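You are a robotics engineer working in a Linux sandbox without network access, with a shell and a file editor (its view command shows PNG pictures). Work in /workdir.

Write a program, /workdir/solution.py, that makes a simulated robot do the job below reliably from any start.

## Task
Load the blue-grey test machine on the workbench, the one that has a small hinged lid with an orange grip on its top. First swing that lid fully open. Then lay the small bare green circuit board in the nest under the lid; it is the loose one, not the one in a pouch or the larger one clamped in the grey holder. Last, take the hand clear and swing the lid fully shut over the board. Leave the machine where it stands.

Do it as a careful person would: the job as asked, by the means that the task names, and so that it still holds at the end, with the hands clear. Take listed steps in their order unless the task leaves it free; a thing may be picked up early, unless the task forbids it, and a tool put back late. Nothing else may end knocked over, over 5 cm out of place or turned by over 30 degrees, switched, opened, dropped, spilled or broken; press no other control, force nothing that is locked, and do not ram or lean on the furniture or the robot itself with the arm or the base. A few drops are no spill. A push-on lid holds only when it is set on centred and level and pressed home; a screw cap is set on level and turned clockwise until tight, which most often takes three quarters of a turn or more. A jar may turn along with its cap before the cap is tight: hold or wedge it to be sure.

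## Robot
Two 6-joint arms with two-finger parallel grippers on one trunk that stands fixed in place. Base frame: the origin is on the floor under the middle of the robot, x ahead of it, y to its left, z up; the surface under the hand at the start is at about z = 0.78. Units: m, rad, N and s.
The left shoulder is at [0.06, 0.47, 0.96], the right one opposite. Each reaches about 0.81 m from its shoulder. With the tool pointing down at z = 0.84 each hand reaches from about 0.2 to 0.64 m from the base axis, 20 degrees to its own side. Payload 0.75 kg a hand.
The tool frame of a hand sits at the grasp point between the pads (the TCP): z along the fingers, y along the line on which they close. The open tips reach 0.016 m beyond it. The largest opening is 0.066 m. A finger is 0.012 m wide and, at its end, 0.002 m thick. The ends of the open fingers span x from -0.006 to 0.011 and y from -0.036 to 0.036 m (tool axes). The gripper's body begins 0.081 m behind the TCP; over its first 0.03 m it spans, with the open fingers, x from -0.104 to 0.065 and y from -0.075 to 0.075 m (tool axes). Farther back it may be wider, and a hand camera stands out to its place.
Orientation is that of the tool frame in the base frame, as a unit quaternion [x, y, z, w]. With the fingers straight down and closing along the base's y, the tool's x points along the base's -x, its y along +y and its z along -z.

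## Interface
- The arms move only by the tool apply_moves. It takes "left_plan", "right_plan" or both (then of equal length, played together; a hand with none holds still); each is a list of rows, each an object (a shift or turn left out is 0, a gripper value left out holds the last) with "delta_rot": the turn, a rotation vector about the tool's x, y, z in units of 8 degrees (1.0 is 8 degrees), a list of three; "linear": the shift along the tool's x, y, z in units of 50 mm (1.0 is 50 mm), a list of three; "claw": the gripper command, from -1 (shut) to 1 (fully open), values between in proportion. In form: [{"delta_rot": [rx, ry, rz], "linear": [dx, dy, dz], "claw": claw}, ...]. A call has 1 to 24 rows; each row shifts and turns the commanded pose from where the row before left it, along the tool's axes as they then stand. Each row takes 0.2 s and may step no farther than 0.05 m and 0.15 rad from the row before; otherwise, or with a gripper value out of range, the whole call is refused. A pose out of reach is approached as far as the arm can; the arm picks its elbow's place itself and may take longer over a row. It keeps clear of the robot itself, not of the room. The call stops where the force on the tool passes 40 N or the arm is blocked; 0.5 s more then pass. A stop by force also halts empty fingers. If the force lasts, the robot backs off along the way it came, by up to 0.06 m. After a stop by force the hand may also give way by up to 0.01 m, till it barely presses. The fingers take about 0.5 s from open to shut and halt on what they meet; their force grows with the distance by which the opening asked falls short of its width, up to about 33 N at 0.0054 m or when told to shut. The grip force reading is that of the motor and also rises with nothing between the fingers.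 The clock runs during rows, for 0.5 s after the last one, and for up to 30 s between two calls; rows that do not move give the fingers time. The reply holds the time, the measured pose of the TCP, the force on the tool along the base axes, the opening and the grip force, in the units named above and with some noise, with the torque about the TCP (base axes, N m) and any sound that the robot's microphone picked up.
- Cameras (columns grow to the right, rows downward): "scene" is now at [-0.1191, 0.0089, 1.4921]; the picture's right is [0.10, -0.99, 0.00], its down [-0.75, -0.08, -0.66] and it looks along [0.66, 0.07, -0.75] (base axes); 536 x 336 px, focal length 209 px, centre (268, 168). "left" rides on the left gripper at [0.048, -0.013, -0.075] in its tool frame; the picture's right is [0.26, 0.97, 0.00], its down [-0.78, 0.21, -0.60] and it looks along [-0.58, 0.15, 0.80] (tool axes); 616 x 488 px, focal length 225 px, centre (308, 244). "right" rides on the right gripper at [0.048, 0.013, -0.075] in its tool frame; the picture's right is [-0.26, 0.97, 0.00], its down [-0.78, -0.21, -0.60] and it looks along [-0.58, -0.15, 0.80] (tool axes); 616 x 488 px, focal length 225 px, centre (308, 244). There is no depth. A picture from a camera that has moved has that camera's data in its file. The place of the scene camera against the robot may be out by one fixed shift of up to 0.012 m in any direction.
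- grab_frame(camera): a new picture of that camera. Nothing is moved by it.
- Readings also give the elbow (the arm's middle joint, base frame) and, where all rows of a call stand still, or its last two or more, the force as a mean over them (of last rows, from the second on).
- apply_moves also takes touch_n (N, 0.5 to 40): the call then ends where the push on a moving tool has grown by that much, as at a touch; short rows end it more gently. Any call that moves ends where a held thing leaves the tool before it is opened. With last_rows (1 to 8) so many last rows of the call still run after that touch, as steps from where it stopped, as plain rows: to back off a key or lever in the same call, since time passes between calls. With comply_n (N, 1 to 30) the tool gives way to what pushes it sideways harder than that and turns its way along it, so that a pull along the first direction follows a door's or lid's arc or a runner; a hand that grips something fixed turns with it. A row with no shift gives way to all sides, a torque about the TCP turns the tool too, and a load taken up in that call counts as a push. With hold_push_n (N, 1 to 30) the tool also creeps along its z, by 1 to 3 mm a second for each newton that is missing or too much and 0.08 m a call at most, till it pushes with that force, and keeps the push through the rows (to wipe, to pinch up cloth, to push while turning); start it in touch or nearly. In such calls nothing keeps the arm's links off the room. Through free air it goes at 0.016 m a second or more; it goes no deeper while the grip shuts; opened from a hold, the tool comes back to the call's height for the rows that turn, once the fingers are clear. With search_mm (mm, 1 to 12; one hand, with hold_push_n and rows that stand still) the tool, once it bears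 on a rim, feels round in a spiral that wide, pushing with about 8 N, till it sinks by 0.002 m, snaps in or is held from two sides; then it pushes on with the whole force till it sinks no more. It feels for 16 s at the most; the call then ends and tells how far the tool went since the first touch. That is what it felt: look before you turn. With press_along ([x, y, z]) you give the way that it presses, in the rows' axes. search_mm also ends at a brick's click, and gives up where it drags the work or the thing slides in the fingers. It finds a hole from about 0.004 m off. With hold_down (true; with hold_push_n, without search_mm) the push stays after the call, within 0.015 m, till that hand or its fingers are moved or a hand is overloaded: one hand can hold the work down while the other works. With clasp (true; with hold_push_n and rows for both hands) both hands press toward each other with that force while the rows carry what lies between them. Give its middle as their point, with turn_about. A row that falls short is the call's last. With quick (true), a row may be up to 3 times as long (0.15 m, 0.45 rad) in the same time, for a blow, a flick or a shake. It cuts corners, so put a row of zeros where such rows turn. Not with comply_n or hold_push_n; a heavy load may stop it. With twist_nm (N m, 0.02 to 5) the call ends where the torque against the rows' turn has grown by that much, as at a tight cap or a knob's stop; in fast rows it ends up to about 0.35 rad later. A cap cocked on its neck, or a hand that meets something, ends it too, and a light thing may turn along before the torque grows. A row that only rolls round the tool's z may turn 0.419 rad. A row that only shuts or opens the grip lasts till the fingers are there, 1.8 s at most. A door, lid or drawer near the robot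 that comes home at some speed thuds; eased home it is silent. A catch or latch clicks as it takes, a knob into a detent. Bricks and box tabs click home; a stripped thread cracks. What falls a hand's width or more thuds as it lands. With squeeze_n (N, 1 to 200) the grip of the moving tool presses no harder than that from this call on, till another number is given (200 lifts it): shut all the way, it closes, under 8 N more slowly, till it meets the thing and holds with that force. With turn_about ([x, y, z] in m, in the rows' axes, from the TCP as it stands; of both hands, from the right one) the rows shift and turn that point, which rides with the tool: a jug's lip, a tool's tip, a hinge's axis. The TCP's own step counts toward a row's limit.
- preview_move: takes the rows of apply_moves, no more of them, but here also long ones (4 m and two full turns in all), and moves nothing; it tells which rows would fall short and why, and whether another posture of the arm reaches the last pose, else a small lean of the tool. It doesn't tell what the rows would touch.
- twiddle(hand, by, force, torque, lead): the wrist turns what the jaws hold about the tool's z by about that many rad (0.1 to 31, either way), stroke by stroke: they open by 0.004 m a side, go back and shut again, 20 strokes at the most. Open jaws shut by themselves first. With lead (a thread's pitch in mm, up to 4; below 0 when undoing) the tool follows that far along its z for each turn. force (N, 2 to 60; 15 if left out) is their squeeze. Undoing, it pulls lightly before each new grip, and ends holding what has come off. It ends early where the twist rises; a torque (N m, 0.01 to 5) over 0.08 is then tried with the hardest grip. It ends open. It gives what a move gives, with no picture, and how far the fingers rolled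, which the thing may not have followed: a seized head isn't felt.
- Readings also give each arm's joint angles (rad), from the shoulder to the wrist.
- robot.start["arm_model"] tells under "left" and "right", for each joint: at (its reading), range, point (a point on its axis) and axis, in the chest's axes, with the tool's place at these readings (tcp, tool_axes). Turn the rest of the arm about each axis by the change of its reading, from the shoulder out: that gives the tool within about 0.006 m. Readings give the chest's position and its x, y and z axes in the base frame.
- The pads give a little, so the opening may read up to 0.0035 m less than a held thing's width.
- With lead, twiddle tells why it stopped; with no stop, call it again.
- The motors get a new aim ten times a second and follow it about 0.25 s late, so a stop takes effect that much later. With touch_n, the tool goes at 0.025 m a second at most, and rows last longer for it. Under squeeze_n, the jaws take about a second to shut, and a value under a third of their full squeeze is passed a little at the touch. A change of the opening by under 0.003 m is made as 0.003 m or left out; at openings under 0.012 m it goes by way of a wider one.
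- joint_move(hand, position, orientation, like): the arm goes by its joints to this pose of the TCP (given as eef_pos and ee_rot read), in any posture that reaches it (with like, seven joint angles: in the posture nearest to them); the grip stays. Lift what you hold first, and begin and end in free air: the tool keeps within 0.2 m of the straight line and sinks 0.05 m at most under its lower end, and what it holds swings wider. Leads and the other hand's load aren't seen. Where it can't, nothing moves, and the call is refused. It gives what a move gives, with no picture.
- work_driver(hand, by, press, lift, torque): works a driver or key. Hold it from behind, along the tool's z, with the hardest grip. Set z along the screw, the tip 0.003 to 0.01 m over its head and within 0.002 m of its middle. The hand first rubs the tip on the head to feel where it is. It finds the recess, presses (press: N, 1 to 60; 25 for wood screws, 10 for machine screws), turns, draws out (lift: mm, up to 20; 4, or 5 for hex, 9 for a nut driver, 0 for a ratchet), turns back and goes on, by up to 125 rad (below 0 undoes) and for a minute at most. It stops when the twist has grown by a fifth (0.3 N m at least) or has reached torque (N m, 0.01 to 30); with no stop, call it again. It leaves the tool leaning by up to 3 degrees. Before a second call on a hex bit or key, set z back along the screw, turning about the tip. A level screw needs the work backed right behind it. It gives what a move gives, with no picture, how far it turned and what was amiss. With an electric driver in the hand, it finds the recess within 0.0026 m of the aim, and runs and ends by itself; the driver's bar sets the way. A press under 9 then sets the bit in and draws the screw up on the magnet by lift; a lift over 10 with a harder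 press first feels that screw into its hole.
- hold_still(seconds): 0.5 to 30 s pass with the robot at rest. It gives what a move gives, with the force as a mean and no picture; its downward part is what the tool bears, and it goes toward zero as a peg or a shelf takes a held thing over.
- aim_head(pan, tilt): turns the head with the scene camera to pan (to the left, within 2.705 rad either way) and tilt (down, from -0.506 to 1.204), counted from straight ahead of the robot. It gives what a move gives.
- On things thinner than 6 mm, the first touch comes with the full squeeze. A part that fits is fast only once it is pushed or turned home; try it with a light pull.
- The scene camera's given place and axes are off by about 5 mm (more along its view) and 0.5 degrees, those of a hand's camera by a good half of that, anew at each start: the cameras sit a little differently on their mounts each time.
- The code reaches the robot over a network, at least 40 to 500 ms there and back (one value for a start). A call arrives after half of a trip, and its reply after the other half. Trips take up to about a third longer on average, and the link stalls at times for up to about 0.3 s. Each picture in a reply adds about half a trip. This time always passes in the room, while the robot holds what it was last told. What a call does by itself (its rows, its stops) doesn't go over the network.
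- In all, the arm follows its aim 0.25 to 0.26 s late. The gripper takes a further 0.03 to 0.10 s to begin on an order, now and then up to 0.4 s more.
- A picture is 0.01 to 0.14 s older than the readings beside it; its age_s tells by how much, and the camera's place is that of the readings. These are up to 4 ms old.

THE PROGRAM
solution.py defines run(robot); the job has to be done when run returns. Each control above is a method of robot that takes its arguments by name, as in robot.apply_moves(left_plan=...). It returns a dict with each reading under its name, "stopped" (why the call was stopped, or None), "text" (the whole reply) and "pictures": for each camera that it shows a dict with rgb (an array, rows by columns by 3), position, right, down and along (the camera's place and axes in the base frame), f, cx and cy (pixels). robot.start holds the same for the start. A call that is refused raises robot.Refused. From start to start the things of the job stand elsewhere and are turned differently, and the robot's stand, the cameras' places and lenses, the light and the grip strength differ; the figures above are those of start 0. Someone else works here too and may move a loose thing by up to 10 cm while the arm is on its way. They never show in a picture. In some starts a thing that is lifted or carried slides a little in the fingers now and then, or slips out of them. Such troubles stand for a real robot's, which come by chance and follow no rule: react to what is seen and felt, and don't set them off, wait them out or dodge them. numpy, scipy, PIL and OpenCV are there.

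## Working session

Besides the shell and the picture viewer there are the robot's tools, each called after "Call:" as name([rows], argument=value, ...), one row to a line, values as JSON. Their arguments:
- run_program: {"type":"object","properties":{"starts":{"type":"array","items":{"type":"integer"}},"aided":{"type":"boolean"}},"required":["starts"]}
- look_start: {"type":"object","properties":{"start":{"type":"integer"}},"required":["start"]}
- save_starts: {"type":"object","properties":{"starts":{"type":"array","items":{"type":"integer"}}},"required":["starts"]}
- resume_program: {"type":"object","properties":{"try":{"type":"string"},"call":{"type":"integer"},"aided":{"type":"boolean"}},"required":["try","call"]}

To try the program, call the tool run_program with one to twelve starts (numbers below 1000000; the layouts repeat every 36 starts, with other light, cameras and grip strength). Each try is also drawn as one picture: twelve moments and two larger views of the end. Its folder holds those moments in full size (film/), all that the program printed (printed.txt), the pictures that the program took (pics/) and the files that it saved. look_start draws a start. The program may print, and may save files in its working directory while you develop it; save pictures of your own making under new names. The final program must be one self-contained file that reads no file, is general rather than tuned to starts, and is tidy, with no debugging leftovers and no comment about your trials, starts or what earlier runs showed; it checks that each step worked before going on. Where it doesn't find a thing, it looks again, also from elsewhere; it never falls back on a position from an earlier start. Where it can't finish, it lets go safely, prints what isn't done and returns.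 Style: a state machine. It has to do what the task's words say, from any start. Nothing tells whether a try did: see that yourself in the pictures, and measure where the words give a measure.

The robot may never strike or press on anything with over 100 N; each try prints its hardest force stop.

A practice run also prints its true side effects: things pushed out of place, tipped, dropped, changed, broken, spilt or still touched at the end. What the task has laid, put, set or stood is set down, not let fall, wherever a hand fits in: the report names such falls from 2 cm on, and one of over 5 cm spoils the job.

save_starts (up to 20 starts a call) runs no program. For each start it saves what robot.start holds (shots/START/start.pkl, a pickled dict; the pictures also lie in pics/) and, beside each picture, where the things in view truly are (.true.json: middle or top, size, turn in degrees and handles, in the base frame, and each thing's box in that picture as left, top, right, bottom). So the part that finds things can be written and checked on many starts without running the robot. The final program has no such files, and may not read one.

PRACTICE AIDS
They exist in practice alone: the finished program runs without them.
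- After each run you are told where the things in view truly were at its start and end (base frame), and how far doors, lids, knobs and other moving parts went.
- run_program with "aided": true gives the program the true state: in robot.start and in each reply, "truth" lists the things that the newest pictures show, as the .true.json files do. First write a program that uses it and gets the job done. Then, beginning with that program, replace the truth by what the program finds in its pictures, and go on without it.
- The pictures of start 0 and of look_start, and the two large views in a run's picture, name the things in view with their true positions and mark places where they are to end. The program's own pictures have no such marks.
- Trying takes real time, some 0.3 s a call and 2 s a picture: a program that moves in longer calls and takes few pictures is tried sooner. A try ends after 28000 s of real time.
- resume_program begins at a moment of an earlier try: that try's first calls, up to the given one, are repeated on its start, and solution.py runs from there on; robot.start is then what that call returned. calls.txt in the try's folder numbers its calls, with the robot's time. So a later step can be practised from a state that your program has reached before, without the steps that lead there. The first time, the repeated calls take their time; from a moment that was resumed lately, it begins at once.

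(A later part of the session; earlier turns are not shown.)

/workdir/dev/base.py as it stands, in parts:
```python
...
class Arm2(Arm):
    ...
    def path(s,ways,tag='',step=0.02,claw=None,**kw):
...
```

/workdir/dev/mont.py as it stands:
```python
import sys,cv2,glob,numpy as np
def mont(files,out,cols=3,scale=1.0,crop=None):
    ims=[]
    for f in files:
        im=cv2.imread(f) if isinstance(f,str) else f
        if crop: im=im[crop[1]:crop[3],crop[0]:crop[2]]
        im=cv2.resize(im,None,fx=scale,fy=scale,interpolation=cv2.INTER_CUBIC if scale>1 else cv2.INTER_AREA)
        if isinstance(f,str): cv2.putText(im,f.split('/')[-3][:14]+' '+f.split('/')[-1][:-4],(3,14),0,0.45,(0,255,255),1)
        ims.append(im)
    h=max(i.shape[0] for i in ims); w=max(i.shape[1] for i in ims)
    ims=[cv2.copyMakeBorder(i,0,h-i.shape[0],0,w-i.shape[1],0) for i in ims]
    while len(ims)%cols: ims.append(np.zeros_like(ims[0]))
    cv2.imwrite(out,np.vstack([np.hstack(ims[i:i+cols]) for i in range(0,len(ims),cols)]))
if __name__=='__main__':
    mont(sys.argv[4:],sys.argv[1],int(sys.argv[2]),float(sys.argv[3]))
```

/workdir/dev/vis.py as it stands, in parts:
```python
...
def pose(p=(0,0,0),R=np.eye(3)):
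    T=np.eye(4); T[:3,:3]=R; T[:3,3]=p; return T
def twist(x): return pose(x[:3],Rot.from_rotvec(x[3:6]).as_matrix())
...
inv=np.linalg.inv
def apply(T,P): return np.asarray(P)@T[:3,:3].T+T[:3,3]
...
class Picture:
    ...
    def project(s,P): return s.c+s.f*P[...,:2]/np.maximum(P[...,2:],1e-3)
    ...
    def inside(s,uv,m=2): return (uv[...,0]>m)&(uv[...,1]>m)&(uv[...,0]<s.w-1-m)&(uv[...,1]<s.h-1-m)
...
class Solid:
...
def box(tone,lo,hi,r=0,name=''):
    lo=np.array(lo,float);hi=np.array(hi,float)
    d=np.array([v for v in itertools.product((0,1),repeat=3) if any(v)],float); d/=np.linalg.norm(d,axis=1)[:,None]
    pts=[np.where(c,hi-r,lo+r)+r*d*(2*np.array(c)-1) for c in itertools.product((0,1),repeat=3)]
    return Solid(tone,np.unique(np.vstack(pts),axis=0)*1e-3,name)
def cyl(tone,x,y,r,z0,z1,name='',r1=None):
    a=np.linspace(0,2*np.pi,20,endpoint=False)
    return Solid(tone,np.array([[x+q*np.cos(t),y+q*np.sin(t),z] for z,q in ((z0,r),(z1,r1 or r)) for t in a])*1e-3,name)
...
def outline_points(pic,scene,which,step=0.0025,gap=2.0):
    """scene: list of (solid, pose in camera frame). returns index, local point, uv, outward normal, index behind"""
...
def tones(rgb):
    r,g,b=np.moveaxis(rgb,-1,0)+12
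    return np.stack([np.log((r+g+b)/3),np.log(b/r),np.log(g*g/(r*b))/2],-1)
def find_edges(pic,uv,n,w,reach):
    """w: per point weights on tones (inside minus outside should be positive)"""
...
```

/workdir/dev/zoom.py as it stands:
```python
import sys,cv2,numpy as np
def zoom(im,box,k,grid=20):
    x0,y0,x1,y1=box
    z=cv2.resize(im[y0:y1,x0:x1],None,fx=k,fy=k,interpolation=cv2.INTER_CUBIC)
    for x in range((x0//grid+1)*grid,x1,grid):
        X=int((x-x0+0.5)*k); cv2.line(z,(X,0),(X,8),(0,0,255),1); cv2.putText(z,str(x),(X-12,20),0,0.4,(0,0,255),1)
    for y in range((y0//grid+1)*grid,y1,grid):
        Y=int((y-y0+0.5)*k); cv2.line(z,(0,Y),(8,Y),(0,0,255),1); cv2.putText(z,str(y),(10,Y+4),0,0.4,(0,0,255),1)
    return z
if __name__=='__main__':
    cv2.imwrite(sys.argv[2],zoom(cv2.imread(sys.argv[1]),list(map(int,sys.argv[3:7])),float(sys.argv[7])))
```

```bash
cd /workdir
cat > dev/model.py <<'EOF'
from vis import *
G0=dict(bx0=-75,bx1=75,by=95,bz0=2,bz1=34,br=4,px0=45,px1=75,py=95,pz=76,pr=3,dy0=-80,dy1=-5,dz0=48,dz1=68,
 nx=35,ny=25,nz=41,nr=1.5,hx0=15,hx1=23,hy0=23,hy1=28,hz=63,btr=11,btz=37,dlr=12,dlz=52,
 gu0=73,gu1=81,gn0=2,gn1=17,gy=15,gr=2,lu=80,ly=22,ku0=76,ku1=79,kn=-19,ky=21,wu0=17,wu1=65,wy=15,wn0=-17,wn1=-12)
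PIVOT=np.array([0.019,0.052,0.060])
def build(G):
    g=type('g',(),G)
    fixed=[box('blue',(g.bx0,-g.by,g.bz0),(g.bx1,g.by,g.bz1),g.br,'body'),
      box('light',(g.px0,-g.py,28),(g.px1,g.py,g.pz),g.pr,'panel'),
      box('black',(g.px0-0.4,g.dy0,g.dz0),(g.px0+1,g.dy1,g.dz1),0,'display'),
      box('dark',(-22-g.nx,52-g.ny,g.bz1-2),(-22+g.nx,52+g.ny,g.nz),g.nr,'nest'),
      box('dark',(g.hx0,52+g.hy0,33),(g.hx1,52+g.hy1,g.hz),0,'post'),box('dark',(g.hx0,52-g.hy1,33),(g.hx1,52-g.hy0,g.hz),0,'post'),
      cyl('ring',-52,-18,g.btr,33,g.btz,'button'),cyl('ring',-52,-58,g.btr,33,g.btz,'button'),
      cyl('dark',0,-22,g.dlr,33,g.dlz,'dial'),cyl('other',0,-72,7,33,58,'switch')]
    lid=[box('orange',(-g.gu1,-g.gy,g.gn0-1),(-g.gu0,g.gy,g.gn1),g.gr,'grip'),box('clear',(-g.lu,-g.ly,-1.5),(0,g.ly,1.5),0,'sheet'),
      box('dark',(-g.ku1,-g.ky,g.kn),(-g.ku0,g.ky,-1.5),0,'lip'),box('white',(-g.wu1,-g.wy,g.wn0),(-g.wu0,g.wy,g.wn1),1,'plate')]
    return fixed,lid
def finger(sg):
    pts=[(x,sg*y,z) for x,y,z in ((-4,-2.5,19),(11,-2.5,19),(-4,4,19),(11,4,19),(17,18,-14),(17,-1,-14),(28,38,-35),(28,0,-35),(-25,2,-40),(-25,38,-40),(-30,2,-68),(-30,42,-68),(28,42,-68),(28,2,-68))]
    return Solid('finger',np.array(pts)*1e-3)
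FINGERS=[finger(1),finger(-1)]
CONTRAST={('blue','bench'):(0,1,0),('light','bench'):(0,1.3,0),('black','light'):(-0.5,0,0),('dark','blue'):(-0.6,-0.8,0),('dark','light'):(-0.7,0,0),('dark','bench'):(-0.5,0.5,0),
 ('orange','blue'):(0,-0.6,0),('orange','bench'):(0,-0.8,0),('orange','clear'):(0,-0.6,0),('orange','light'):(0,-0.6,0),('orange','dark'):(0,-0.6,0),('orange','white'):(0,-0.6,0),('light','blue'):(0.6,-0.8,0),('ring','blue'):(-0.4,-0.8,0),('white','dark'):(0.5,0,0)}
def lid_pose(a): return pose(PIVOT,Rot.from_rotvec([0,a,0]).as_matrix())
def scene_of(model,T,a,hand=None):
    sc=[(s,T) for s in model[0]]+[(s,T@lid_pose(a)) for s in model[1]]
    if hand is not None:
        H,w=hand; sc+=[(f,H@pose([0,sg*w/2,0])) for f,sg in zip(FINGERS,(1,-1))]
    return sc
def marks(pic,model,T,a,hand,step=0.003):
    sc=scene_of(model,T,a,hand); nf=len(model[0])
    idx,P,uv,n,b=outline_points(pic,sc,[i for i,(s,_) in enumerate(sc) if s.tone not in ('finger','other','clear')],step)
    w=np.array([CONTRAST.get((sc[i][0].tone,sc[j][0].tone if j>=0 else 'bench'),(0,0,0)) for i,j in zip(idx,b)]).reshape(-1,3)
    ok=np.abs(w).sum(1)>0
    return idx[ok],P[ok],uv[ok],n[ok],w[ok],idx[ok]>=nf
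def placed(P,onlid,a): return np.where(onlid[:,None],apply(lid_pose(a),P),P)
def search(pic,model,T,a,hand,sig,centre,rng):
    """T: machine in the camera frame. perturb about centre (camera frame)"""
    for blur,shrink in ((5,1),(3,0.4),(2,0.15)):
        idx,P,uv,n,w,onlid=marks(pic,model,T,a,hand,0.005); C=apply(T,placed(P,onlid,a))
        if len(C)<10: return T
        img=tones(cv2.GaussianBlur(pic.rgb,(0,0),blur*0.6))
        X=rng.normal(size=(2500,6))*sig*shrink; X[0]=0
        R=Rot.from_rotvec(X[:,3:]).as_matrix(); U=pic.project(np.einsum('kij,nj->kni',R,C-centre)+centre+X[:,None,:3])
        f=lambda u: cv2.remap(img,u[...,0].astype(np.float32),u[...,1].astype(np.float32),cv2.INTER_LINEAR,borderMode=cv2.BORDER_REPLICATE)
        sc=(np.clip(((f(U-blur*n)-f(U+blur*n))*w).sum(-1),-0.2,0.5)*pic.inside(U)).mean(1)
        k=sc.argmax(); T=pose(centre)@twist(X[k])@pose(-centre)@T
    return T
def refine(pic,model,T,a,hand,reaches=(8,5,3,2.5),free_lid=False):
    T0=T
    for reach in reaches:
        idx,P,uv,n,w,onlid=marks(pic,model,T,a,hand)
        if len(P)<10: return None
        off,st=find_edges(pic,uv,n,w,reach); goal=uv+off[:,None]*n; good=st>0.12
        for _ in range(4):
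            f=lambda x:((pic.project(apply(T@twist(x),placed(P,onlid,a+x[6])))-goal)*n).sum(1)
            r=f(np.zeros(7)); J=np.column_stack([(f(1e-5*e)-r)/1e-5 for e in np.eye(7)]); s=max(0.6,reach/4)
            W=good*np.minimum(st/0.4,1)/(1+(r/s)**2)**1.5; H=J.T@(W[:,None]*J)
            x=-np.linalg.solve(H+np.diag([1e5]*3+[1e3]*3+[1e2 if free_lid else 1e12]),J.T@(W*r)); T=T@twist(x); a+=x[6]
    return dict(T=T,a=a,H=H,share=np.mean(good&(np.abs(r)<1.2)),n=len(r),idx=idx,P=P,uv=uv,nrm=n,r=r,good=good,goal=goal,onlid=onlid,W=W)
def overlay(pic,fit,k=2):
    im=cv2.resize(pic.rgb[...,::-1].astype(np.uint8),None,fx=k,fy=k,interpolation=cv2.INTER_CUBIC)
    if fit is None: return im
    for u,r,g in zip(fit['goal']+fit['r'][:,None]*fit['nrm'],fit['r'],fit['good']):
        cv2.circle(im,tuple(((u+0.5)*k).astype(int).tolist()),1,(0,255,0) if g and abs(r)<1.2 else (0,0,255) if g else (255,0,255),-1)
    return im
MOUNT={'left':twist(np.array([0.0482, -0.0128, -0.075, -0.5442, -0.4182, 1.2642])), 'right':twist(np.array([0.0481, 0.0129, -0.0743, -0.4478, -0.5827, 1.7593]))}
def finger_lines(w):
    A=[];B=[]
    for sg in (1,-1):
        P=lambda x,y,z: np.array([x,sg*(w*500+0.2+y),z])*1e-3
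        for a,b,s0,s1,n in ((P(-1.6,0,16.9),P(-21.2,5.2,-40),0.04,0.9,16),(P(-1.6,0,16.9),P(8.8,0,16.9),0.2,0.8,5),(P(8.8,0,16.9),P(14.5,15,-14),0.08,0.9,14)):
            t=np.linspace(s0,s1,n)[:,None]; A.append(a+(b-a)*t); B.append(a+(b-a)*(t+0.01))
    return np.vstack(A),np.vstack(B)
def fit_mount(pics,M0):
    x=np.zeros(6); sig=np.array([.002,.002,.003]+[.003]*3)
    for reach in (22,16,10,6,4,3):
        ms=[]
        for pic,w in pics:
            T=inv(M0@twist(x)); A,B=finger_lines(w); uv=pic.project(apply(T,A)); d=pic.project(apply(T,B))-uv
            n=d[:,::-1]*[1,-1]; n/=np.linalg.norm(n,axis=1)[:,None]
            cen=np.repeat(pic.project(apply(T,np.array([[0.004,sg*(w/2+0.002),0.003] for sg in (1,-1)]))),35,0); n*=np.sign(((uv-cen)*n).sum(1))[:,None]
            off,st=find_edges(pic,uv,n,np.tile([-1,0,0],(len(uv),1)),reach); ms.append((pic,A,uv+off[:,None]*n,n,(st>0.25)&pic.inside(uv,4)))
        f=lambda x:np.concatenate([((pic.project(apply(inv(M0@twist(x)),A))-g)*n).sum(1)*ok for pic,A,g,n,ok in ms])
        for _ in range(4):
            r=f(x); J=np.column_stack([(f(x+1e-5*e)-r)/1e-5 for e in np.eye(6)]); sc=max(0.4,reach/5); W=1/(1+(r/sc)**2)/sc**2/len(pics)
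            x=x-np.linalg.solve(J.T@(W[:,None]*J)+np.diag(1/sig**2),J.T@(W*r)+x/sig**2)
    return M0@twist(x),np.mean((r!=0)&(np.abs(r)<0.7))
EOF
cat > dev/data.py <<'EOF'
import pickle,json
from model import *
def tester_of(th):
    for t in th:
        if t['name']=='module tester': return np.array(t['centre'])-[0,0,0.038]
def load_run(run,start):
    d=pickle.load(open(f'shots/{start}/start.pkl','rb')); c=tester_of(json.load(open(f'shots/{start}/pics/000_scene.true.json'))['things'])
    out=[]; last=d; a=0
    for tag,r in [('start',d)]+pickle.load(open(f'runs/{run}/log.pkl','rb')):
        if 'left_grip_width' in r: last=r
        for t in r.get('truth',[]):
            if t['name']=='tester lid': a=np.radians(t['now'])
        for side,p in r['pictures'].items():
            if side!='scene': out.append(dict(pic=Picture(p),side=side,w=last[side+'_grip_width'],F=last[side+'_gripper_force'],q=np.array(last[side+'_joint angles']),c=c,a=a,start=start,run=run,tag=tag,force=last[side+'_wrist_force'],truth=r.get('truth')))
    for side in ('left','right'):
        ps=[o for o in out if o['side']==side]; M,q=fit_mount([(o['pic'],o['w']) for o in ps if o['w']>0.05 and o['F']<1][:8],MOUNT[side])
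        for o in ps: o['M']=M
    return out
EOF
cat > dev/t1.py <<'EOF'
import sys,time; sys.path.insert(0,'dev')
from data import *
from mont import mont
D=load_run('005_start8',8)+load_run('008_start7',7)
model=build(G0); rng=np.random.default_rng(0); ims=[]
for o in D:
    t=time.time(); pic=o['pic']; H=inv(o['M']); T=H@MOUNT[o['side']]@inv(pic.T)@pose(o['c'])
    T1=search(pic,model,T,o['a'],(H,o['w']),np.array([.006]*3+[.04]*3),H[:3,3],rng)
    fit=refine(pic,model,T1,o['a'],(H,o['w'])); o['fit']=fit
    if fit:
        true=pose(o['c'])@inv(fit['T'])@H; read=pic.T@inv(MOUNT[o['side']])
        print(len(ims),o['side'],fit['n'],round(fit['share'],2),((true[:3,3]-read[:3,3])*1000).round(1),np.degrees(Rot.from_matrix(true[:3,:3]@read[:3,:3].T).as_rotvec()).round(1),round(time.time()-t,1))
    ims.append(overlay(pic,fit)[:660,100:1000])
pickle.dump(D,open('dev/D.pkl','wb'))
mont([ims[i] for i in (2,5,9,len(ims)-3)],'v/a.png',2,1)
EOF
python3 dev/t1.py
```

```text
0 right 278 0.87 [ 1.4 -0.2 -0. ] [-0.1 -1.6  2.4] 0.3
1 left 233 0.64 [15.   5.7  1.3] [ 2.3  2.  -3. ] 0.3
2 left 363 0.62 [3.4 3.3 0.2] [ 2.5 -0.3 -1.3] 0.4
3 left 232 0.67 [3.  3.7 0.1] [ 2.2 -0.2 -1.9] 0.2
4 left 280 0.69 [5.8 4.  0.8] [ 2.4 -0.4 -1.7] 0.3
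5 left 275 0.75 [4.7 3.4 0.1] [ 2.5 -1.3 -1.8] 0.3
6 right 478 0.71 [-1.1 13.8 26.3] [-5.4 -1.6  2.3] 0.4
7 right 420 0.67 [-0.7  0.6  1.6] [-0.4 -1.9  2.5] 0.4
8 right 424 0.68 [-1.2  1.   1.9] [-0.5 -1.9  2.5] 0.4
9 right 294 0.57 [-0.6  1.8  1.1] [-0.4 -2.3  2.2] 0.3
10 right 155 0.75 [0.9 1.  1.1] [-0.5 -1.6  2.5] 0.2
11 right 12 1.0 [ 6.2 -1.4 -4.2] [ 0.9 -2.   2. ] 0.0
14 right 249 0.87 [-3.2 -1.7 -2.2] [ 0.3 -1.8  1.2] 0.3
15 left 271 0.65 [-1.  -2.6 -3.1] [-2.7  0.4 -1.1] 0.3
16 left 372 0.72 [-3.3 -0.8 -2.8] [-1.   1.3 -1. ] 0.3
17 left 316 0.63 [-2.5 -0.8 -2.5] [-0.8  1.3 -0.9] 0.3
18 right 464 0.57 [-2.2  0.3  0.4] [-0.1 -0.7  0.8] 0.4
19 left 213 0.66 [-2.5 -1.2 -2.5] [-0.7  1.3 -0.8] 0.2
20 right 462 0.6 [-2.3  0.1  0.3] [ 0.1 -0.5  0.7] 0.4
21 right 476 0.61 [-2.6  1.5  1.5] [-0.7 -1.   0.8] 0.4
22 right 524 0.68 [-5.3  1.4 -2.1] [-0.2 -1.7  0.4] 0.4
23 left 262 0.42 [-3.9  0.3 -0.6] [-2.8  0.9  0. ] 0.3
24 right 523 0.68 [-5.4  1.8 -1.3] [-0.4 -1.8  0.4] 0.4
25 right 523 0.67 [-4.9  1.9 -1.3] [-0.4 -1.8  0.6] 0.4
26 right 495 0.7 [-5.   1.8 -2. ] [-0.3 -1.7  0.5] 0.4
27 left 230 0.33 [-4.9 -0.1 -0.8] [-1.9 -2.7 -0.8] 0.2
28 right 495 0.68 [-5.   1.8 -1.9] [-0.3 -1.7  0.5] 0.4
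29 left 367 0.5 [-2.7 -5.8  1.6] [ 0.4  1.1 -0.7] 0.3
30 left 297 0.44 [-0.8 -3.4  0.6] [-0.5  2.1  0.1] 0.3
31 right 492 0.67 [-3.9  1.2 -2.1] [-0.1 -1.3  0.6] 0.4
```

View /workdir/v/a.png

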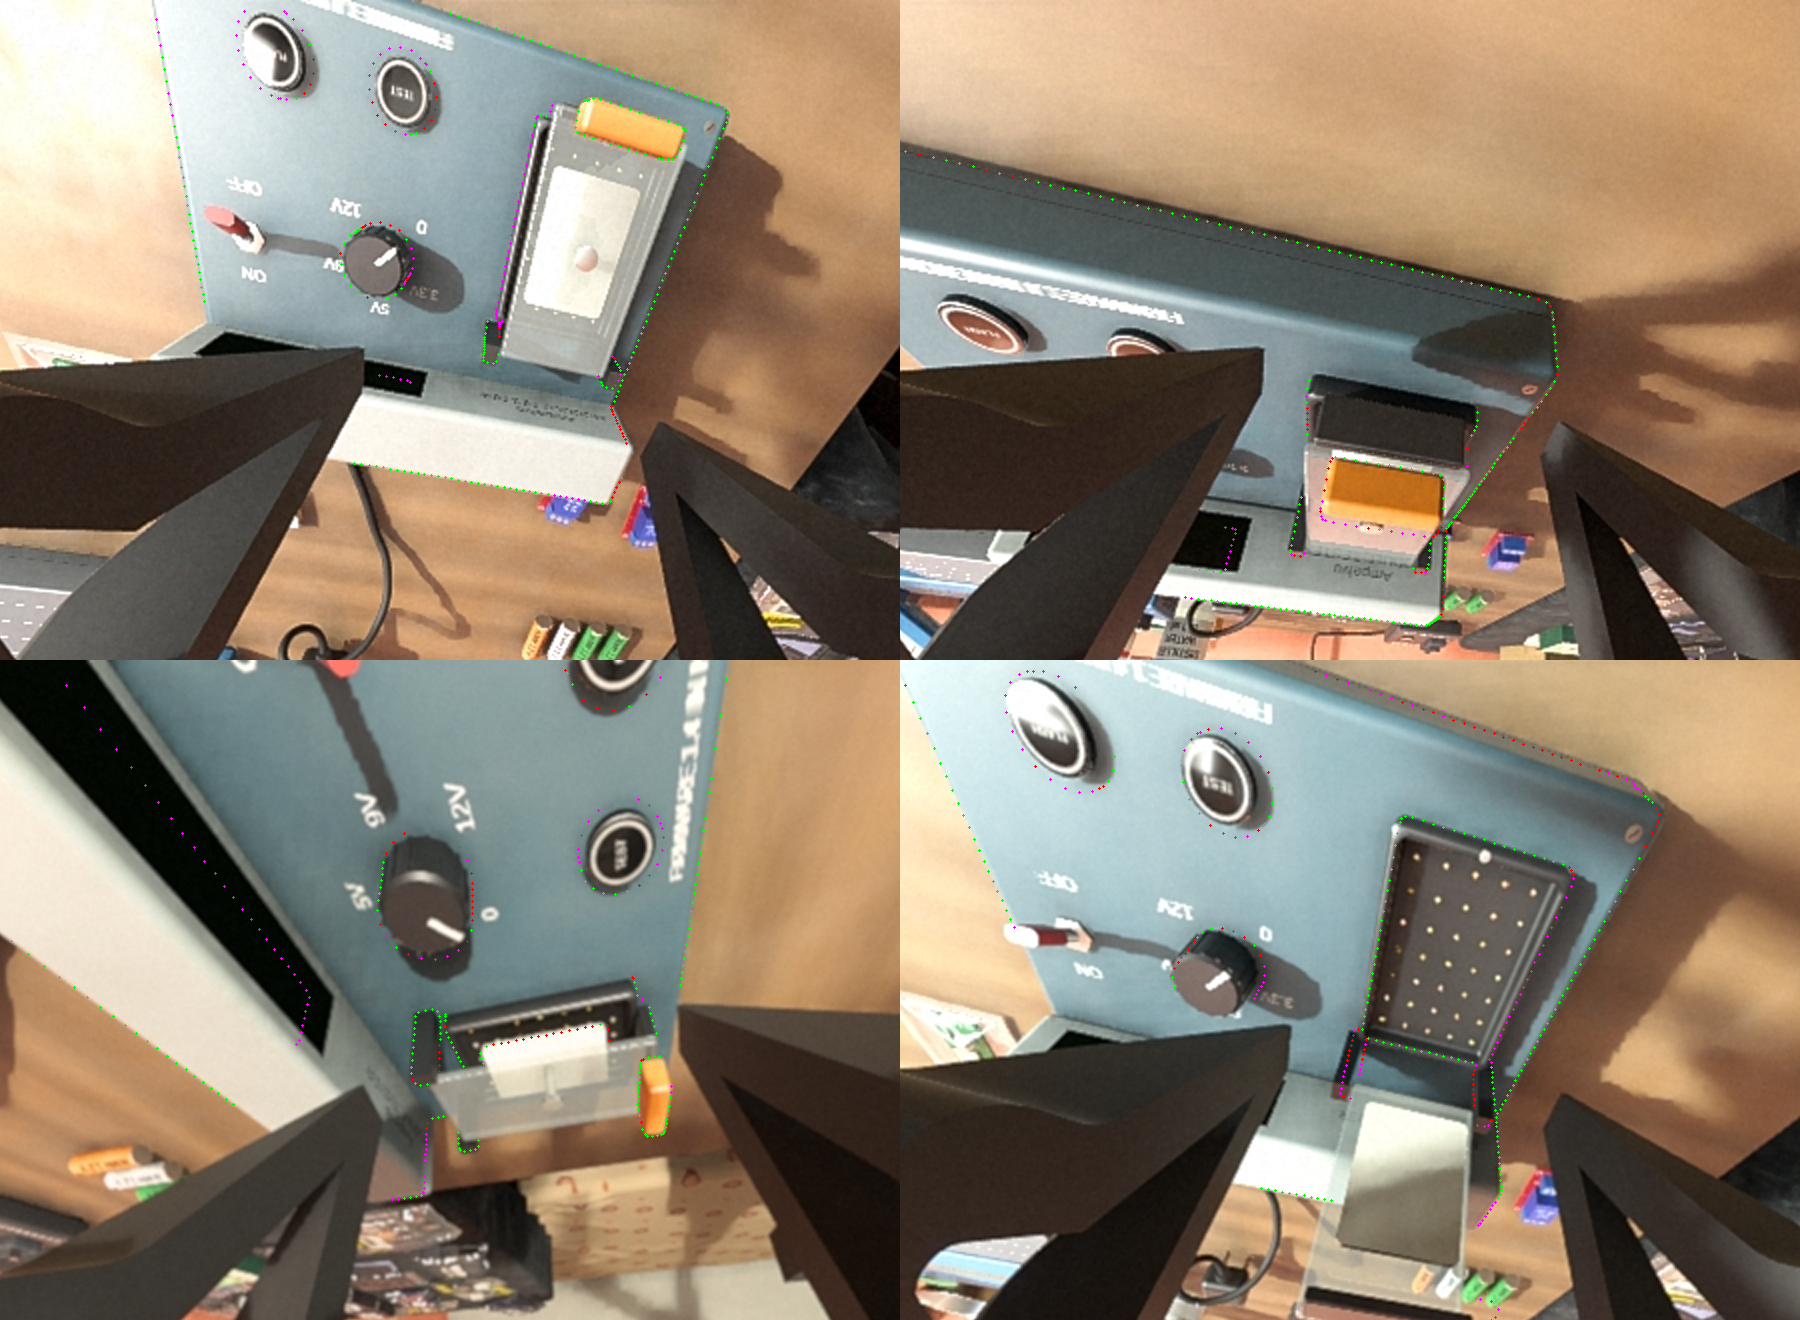

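```bash
cd /workdir; cat > dev/geo.py <<'EOF'
import sys,time; sys.path.insert(0,'dev')
from data import *
from mont import mont
def geofit(D,G,free,rounds,prior=1.0):
    for reach in rounds:
        model=build(G); parts=model[0]+model[1]
        alt=[]
        for k in free:
            m=build({**G,k:G[k]+0.2}); alt.append(m[0]+m[1])
        H=np.eye(len(free))*prior; b=np.zeros(len(free)); sh=[]
        for o in D:
            if not o.get('fit') or o['fit']['n']<150: continue
            pic=o['pic']; hand=(inv(o['M']),o['w'])
            fit=refine(pic,model,o['fit']['T'],o['a'],hand,(reach,reach)); o['fit']=fit; sh.append(fit['share'])
            T=fit['T']; a=o['a']; P=fit['P']; n=fit['nrm']; onlid=fit['onlid']; C=apply(T,placed(P,onlid,a))
            m=np.column_stack([n,-(n*C[:,:2]).sum(1)/C[:,2]])*pic.f/C[:,2:]  # px per metre
            ml=m@T[:3,:3]; ml=np.where(onlid[:,None],ml@lid_pose(a)[:3,:3],ml)
            Jg=np.zeros((len(P),len(free)))
            for i in set(fit['idx']):
                s=fit['idx']==i; h0=(ml[s]@parts[i].pts.T).max(1)
                for k,ap in enumerate(alt): Jg[s,k]=((ml[s]@ap[i].pts.T).max(1)-h0)/0.2
            f=lambda x:((pic.project(apply(T@twist(x),placed(P,onlid,a)))-fit['goal'])*n).sum(1)
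            r=f(np.zeros(6)); Jx=np.column_stack([(f(1e-5*e)-r)/1e-5 for e in np.eye(6)])
            W=fit['good']/(1+(r/max(0.7,reach/3))**2)
            Hx=Jx.T@(W[:,None]*Jx)+np.diag([1e4]*3+[1e2]*3); Cc=Jg.T@(W[:,None]*Jx)
            H+=Jg.T@(W[:,None]*Jg)-Cc@inv(Hx)@Cc.T; b+=Jg.T@(W*r)-Cc@inv(Hx)@(Jx.T@(W*r))
        d=-np.linalg.solve(H,b)
        for k,v in zip(free,d): G[k]=round(float(G[k]+v),2)
        print(reach,np.mean(sh).round(3),np.abs(d).max().round(2))
    print({k:(G[k],round(float(s),2)) for k,s in zip(free,np.sqrt(np.diag(inv(H))))})
    return G
if __name__=='__main__':
    D=pickle.load(open('dev/D.pkl','rb')); D=[o for i,o in enumerate(D) if i not in (1,6)]
    G={**G0,'btr':9.5,'dy1':0,'dy0':-85,'dz0':44,'dlr':11.5}
    free=[k for k in G if k not in ('by','lu','ly','bx1')]
    G=geofit(D,G,free,(8,8,6,6,5,4,4,3,3,3,3))
    print(G); pickle.dump((D,G),open('dev/DG.pkl','wb'))
    mont([overlay(D[i]['pic'],D[i]['fit'])[:660,100:1000] for i in (1,3,7,-3)],'v/a.png',2,1)
EOF
python3 dev/geo.py
```

```text
8 0.621 3.74
8 0.751 1.4
6 0.77 1.0
6 0.773 1.15
5 0.782 0.59
4 0.793 0.67
4 0.798 0.56
3 0.808 0.77
3 0.817 0.75
3 0.796 1.71
3 0.796 1.04
{'bx0': (-74.38, 0.06), 'bz0': (-1.64, 0.14), 'bz1': (30.85, 0.13), 'br': (2.45, 0.15), 'px0': (41.51, 0.12), 'px1': (77.27, 0.17), 'py': (97.14, 0.12), 'pz': (74.59, 0.19), 'pr': (8.02, 0.25), 'dy0': (-82.22, 0.24), 'dy1': (1.24, 0.13), 'dz0': (40.8, 0.2), 'dz1': (64.04, 0.2), 'nx': (35.12, 0.07), 'ny': (23.99, 0.06), 'nz': (33.74, 0.22), 'nr': (3.38, 0.17), 'hx0': (14.63, 0.11), 'hx1': (23.03, 0.12), 'hy0': (23.44, 0.12), 'hy1': (28.78, 0.06), 'hz': (61.52, 0.19), 'btr': (5.85, 0.04), 'btz': (35.68, 0.15), 'dlr': (11.66, 0.06), 'dlz': (47.15, 0.23), 'gu0': (73.17, 0.1), 'gu1': (80.91, 0.1), 'gn0': (1.71, 0.17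), 'gn1': (14.0, 0.16), 'gy': (14.66, 0.08), 'gr': (1.48, 0.19), 'ku0': (75.67, 0.18), 'ku1': (78.86, 0.12), 'kn': (-18.8, 0.19), 'ky': (19.57, 0.11), 'wu0': (17.46, 0.3), 'wu1': (64.08, 0.21), 'wy': (15.2, 0.3), 'wn0': (-19.85, 0.28), 'wn1': (-14.17, 0.65)}
{'bx0': -74.38, 'bx1': 75, 'by': 95, 'bz0': -1.64, 'bz1': 30.85, 'br': 2.45, 'px0': 41.51, 'px1': 77.27, 'py': 97.14, 'pz': 74.59, 'pr': 8.02, 'dy0': -82.22, 'dy1': 1.24, 'dz0': 40.8, 'dz1': 64.04, 'nx': 35.12, 'ny': 23.99, 'nz': 33.74, 'nr': 3.38, 'hx0': 14.63, 'hx1': 23.03, 'hy0': 23.44, 'hy1': 28.78, 'hz': 61.52, 'btr': 5.85, 'btz': 35.68, 'dlr': 11.66, 'dlz': 47.15, 'gu0': 73.17, 'gu1': 80.91, 'gn0': 1.71, 'gn1': 14.0, 'gy': 14.66, 'gr': 1.48, 'lu': 80, 'ly': 22, 'ku0': 75.67, 'ku1': 78.86, 'kn': -18.8, 'ky': 19.57, 'wu0': 17.46, 'wu1': 64.08, 'wy': 15.2, 'wn0': -19.85, 'wn1': -14.17}
```

View /workdir/v/a.png

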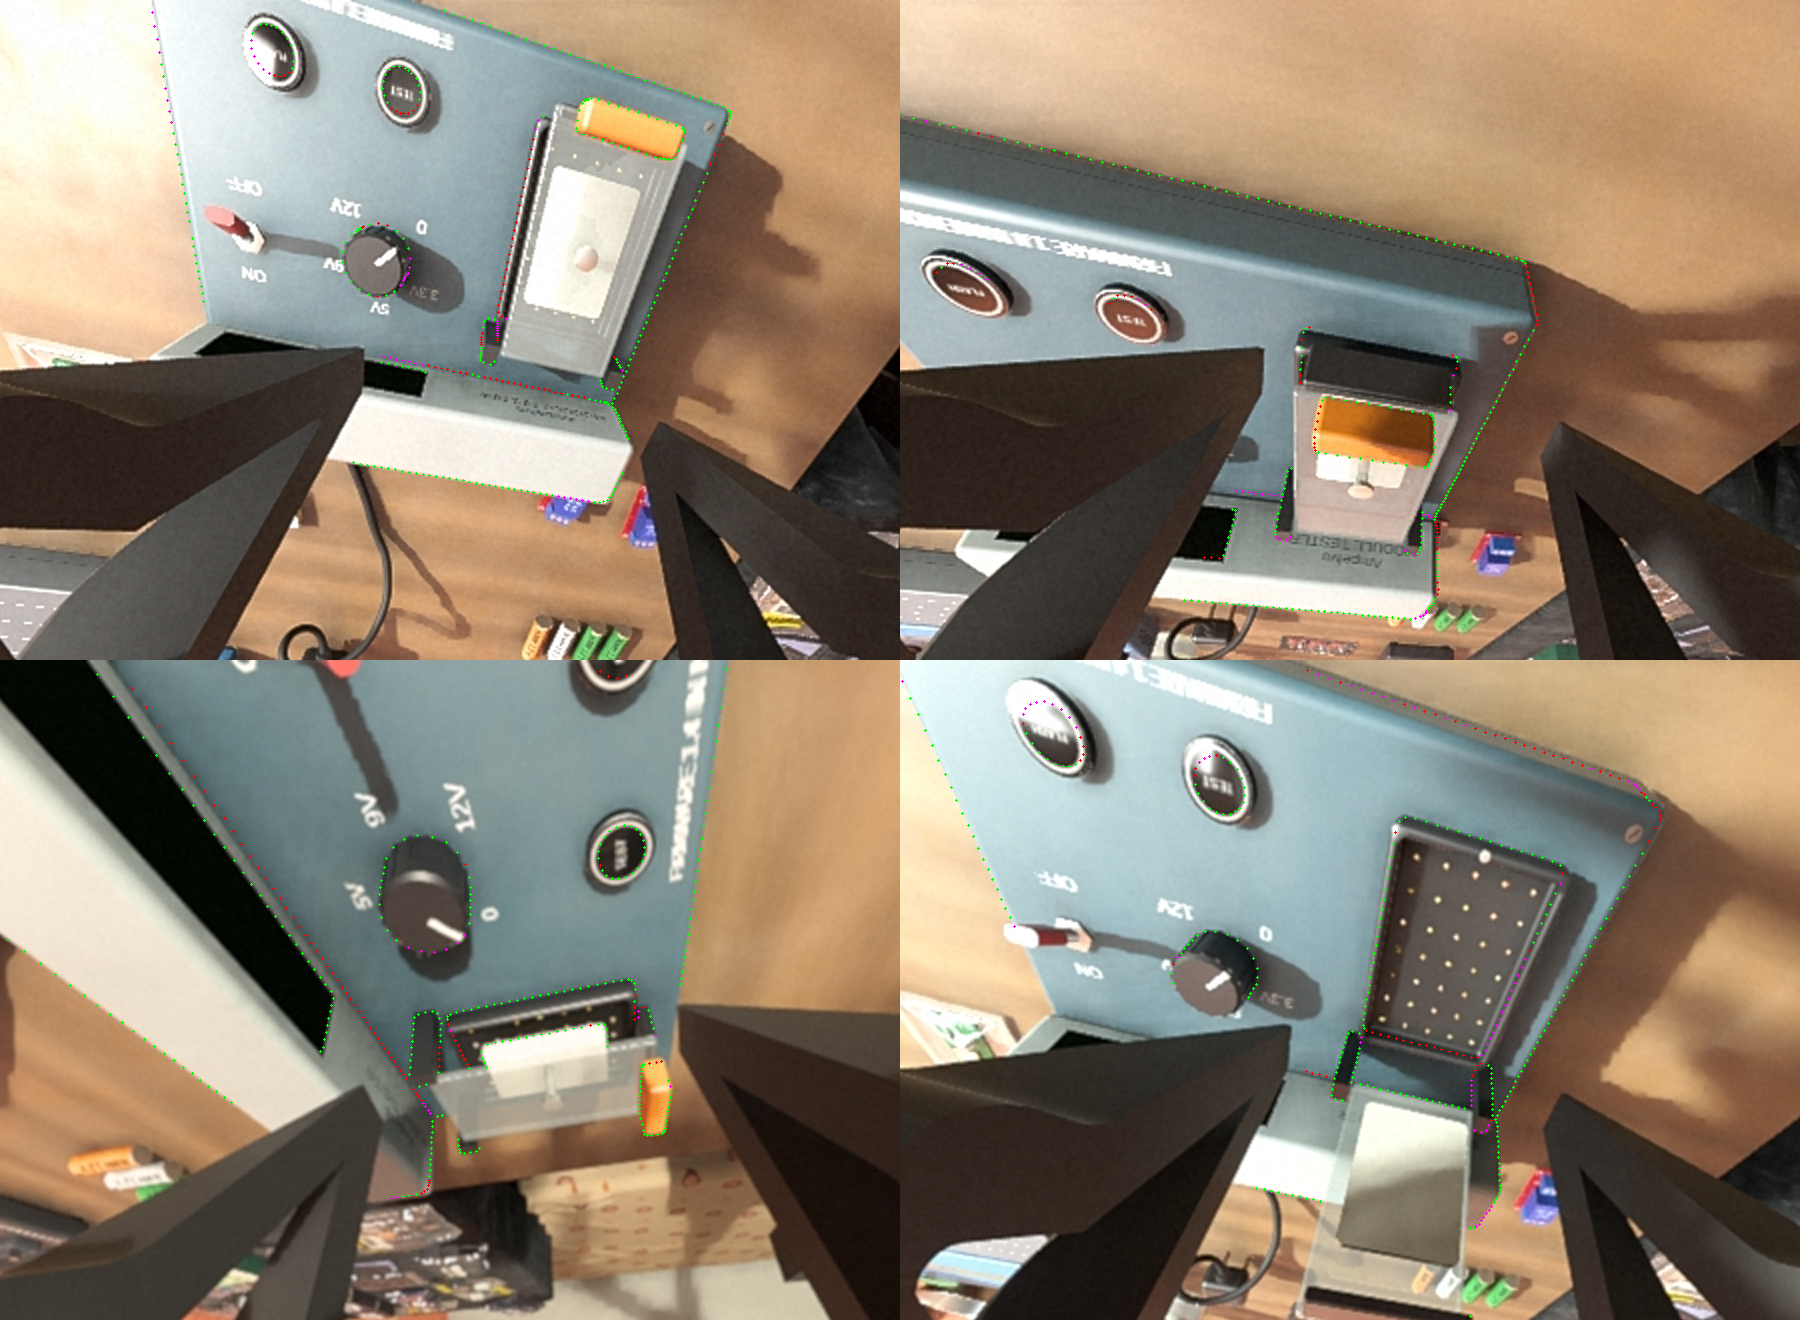

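```bash
cd /workdir; python3 - <<'EOF'
import sys,cv2; sys.path.insert(0,'dev')
from zoom import zoom
from mont import mont
r=lambda f:cv2.imread('runs/'+f+'.png')
mont([zoom(r('005_start8/pics/027_right'),(230,75,350,195),5),zoom(r('005_start8/pics/030_right'),(270,175,350,255),7.5),zoom(r('005_start8/pics/014_right'),(0,40,150,190),4),
zoom(r('005_start8/pics/012_right'),(110,70,260,220),4),zoom(r('008_start7/pics/034_left'),(120,30,220,130),6),zoom(r('005_start8/pics/007_left'),(280,110,380,210),6)],'v/a.png',3,1)
EOF
```

```text
(no output)
```

View /workdir/v/a.png

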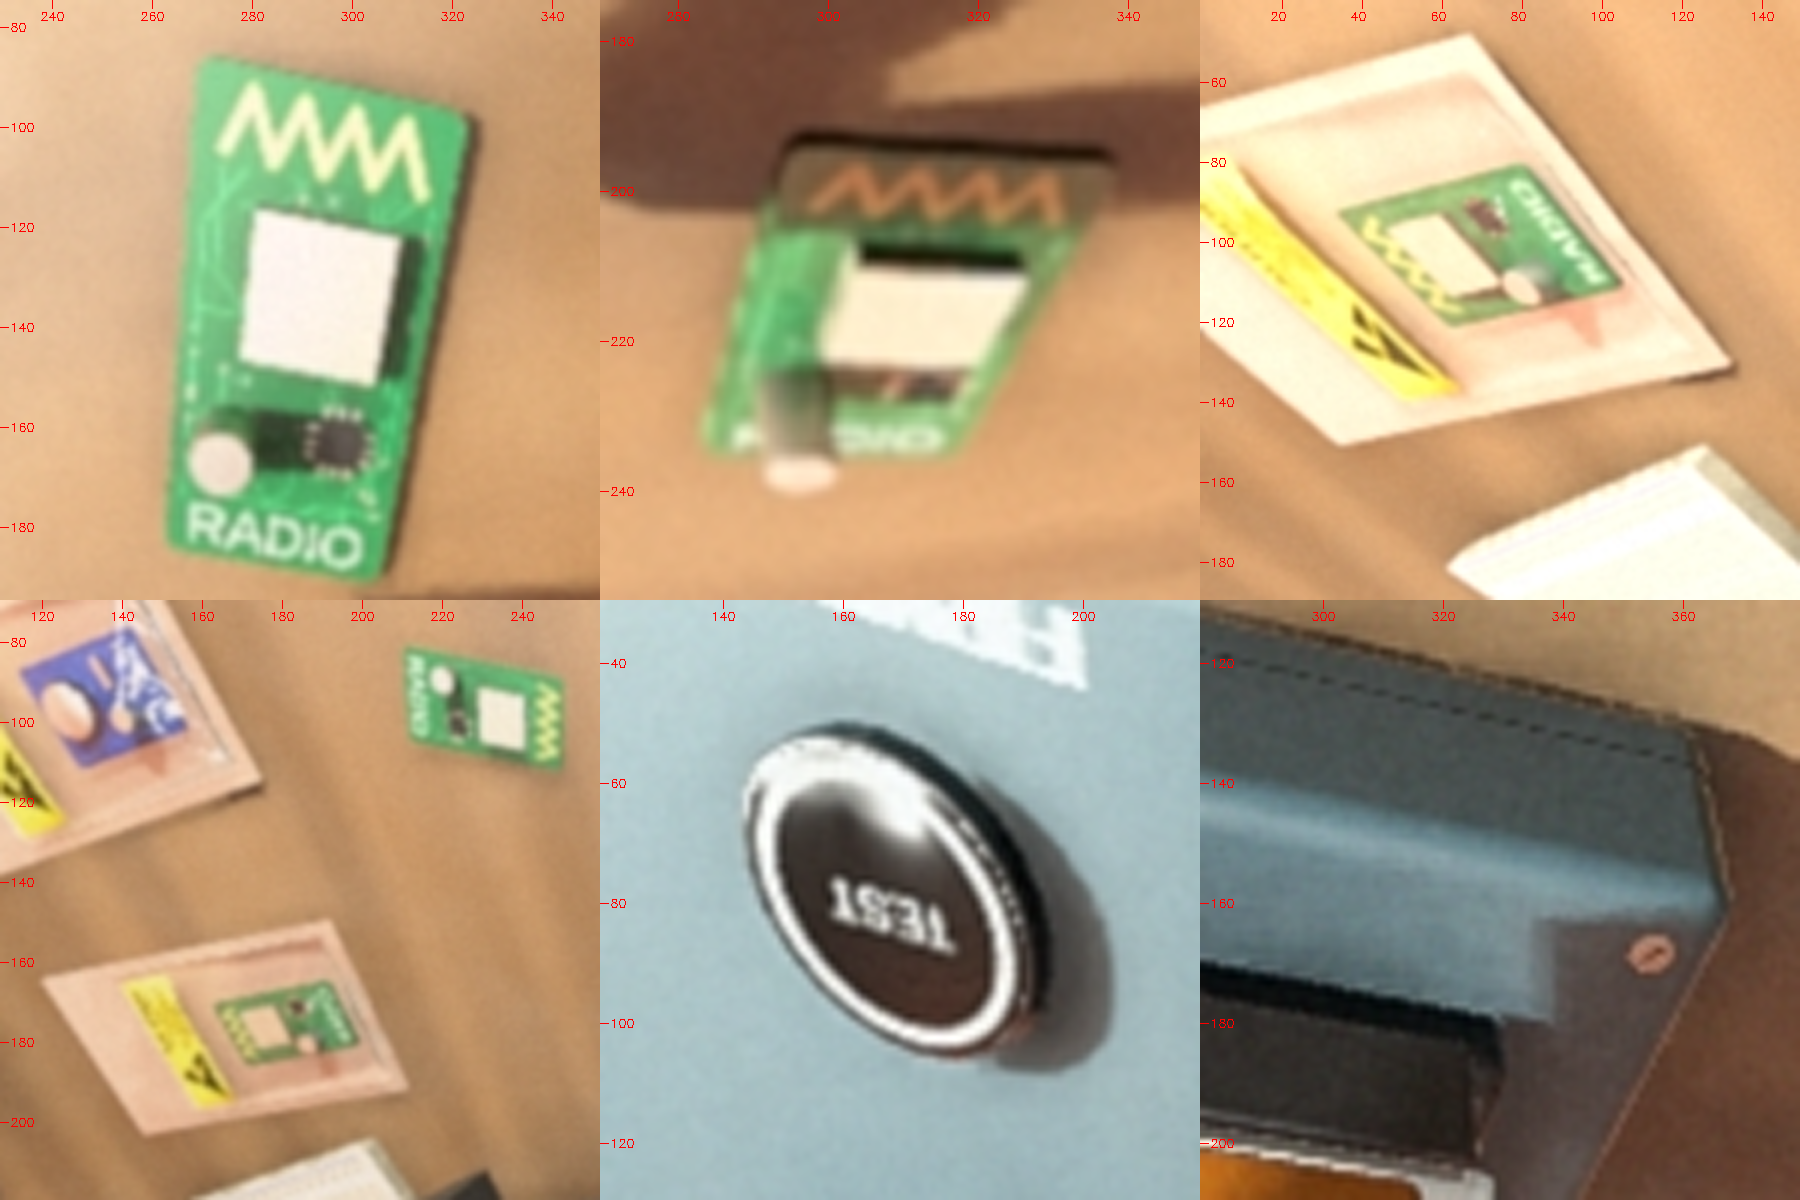

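```bash
cd /workdir; python3 - <<'EOF'
s=open('dev/model.py').read()
s=s.replace("cyl('dark',0,-22,g.dlr,33,g.dlz,'dial')","cyl('black',-52,-18,g.bir,g.btz-1,g.btz+0.2,'disc'),cyl('black',-52,-58,g.bir,g.btz-1,g.btz+0.2,'disc'),cyl('dark',0,-22,g.dlr,33,g.dlz,'dial')")
s=s.replace("('ring','blue'):(-0.4,-0.8,0)","('ring','blue'):(0,-1.5,0),('black','ring'):(-0.5,0,0)").replace(",('light','blue'):(0.6,-0.8,0)","")
s=s.replace("(-22-g.nx,52-g.ny,g.bz1-2)","(-22-g.nx,52-g.ny,g.bz1-4)").replace("(g.px0,-g.py,28)","(g.px0,-g.py,25)").replace("btr=11,","btr=8.7,bir=6.5,")
open('dev/model.py','w').write(s)
s=open('dev/geo.py').read()
s=s.replace("G={**G0,'btr':9.5,'dy1':0,'dy0':-85,'dz0':44,'dlr':11.5}","G={**G0,'dy1':1,'dy0':-82,'dz0':43,'dz1':67,'dlr':11.5,'dlz':50,'bz0':0.5,'px0':42,'hy1':28.5,'gn1':16,'btz':38}")
s=s.replace("('by','lu','ly','bx1')","('by','lu','ly','bx1','bx0','bz1','pz','px1','py','nr','gr','nz')").replace("(8,8,6,6,5,4,4,3,3,3,3)","(5,4,3,3,2.5,2.5,2.5,2.5)")
s=s.replace("print(G); pickle","pickle")
open('dev/geo.py','w').write(s)
EOF
python3 dev/geo.py
```

```text
5 0.709 1.22
4 0.78 0.47
3 0.799 0.26
3 0.81 0.2
2.5 0.813 0.27
2.5 0.818 0.28
2.5 0.821 0.18
2.5 0.82 0.2
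{'bz0': (0.5, 0.15), 'br': (3.51, 0.13), 'px0': (40.62, 0.12), 'pr': (4.52, 0.18), 'dy0': (-81.99, 0.24), 'dy1': (1.17, 0.13), 'dz0': (43.25, 0.17), 'dz1': (66.4, 0.19), 'nx': (34.95, 0.12), 'ny': (23.5, 0.06), 'hx0': (14.46, 0.13), 'hx1': (22.57, 0.12), 'hy0': (23.47, 0.12), 'hy1': (28.67, 0.07), 'hz': (63.61, 0.18), 'btr': (6.63, 0.07), 'bir': (6.56, 0.22), 'btz': (38.7, 0.41), 'dlr': (11.28, 0.06), 'dlz': (49.36, 0.23), 'gu0': (73.34, 0.1), 'gu1': (81.19, 0.1), 'gn0': (3.66, 0.14), 'gn1': (16.38, 0.14), 'gy': (14.87, 0.07), 'ku0': (76.62, 0.19), 'ku1': (79.73, 0.11), 'kn': (-17.08, 0.19), 'ky': (19.64, 0.11), 'wu0': (18.09, 0.3), 'wu1': (64.57, 0.24), 'wy': (15.97, 0.24), 'wn0': (-17.38, 0.24), 'wn1': (-12.11, 0.69)}
```

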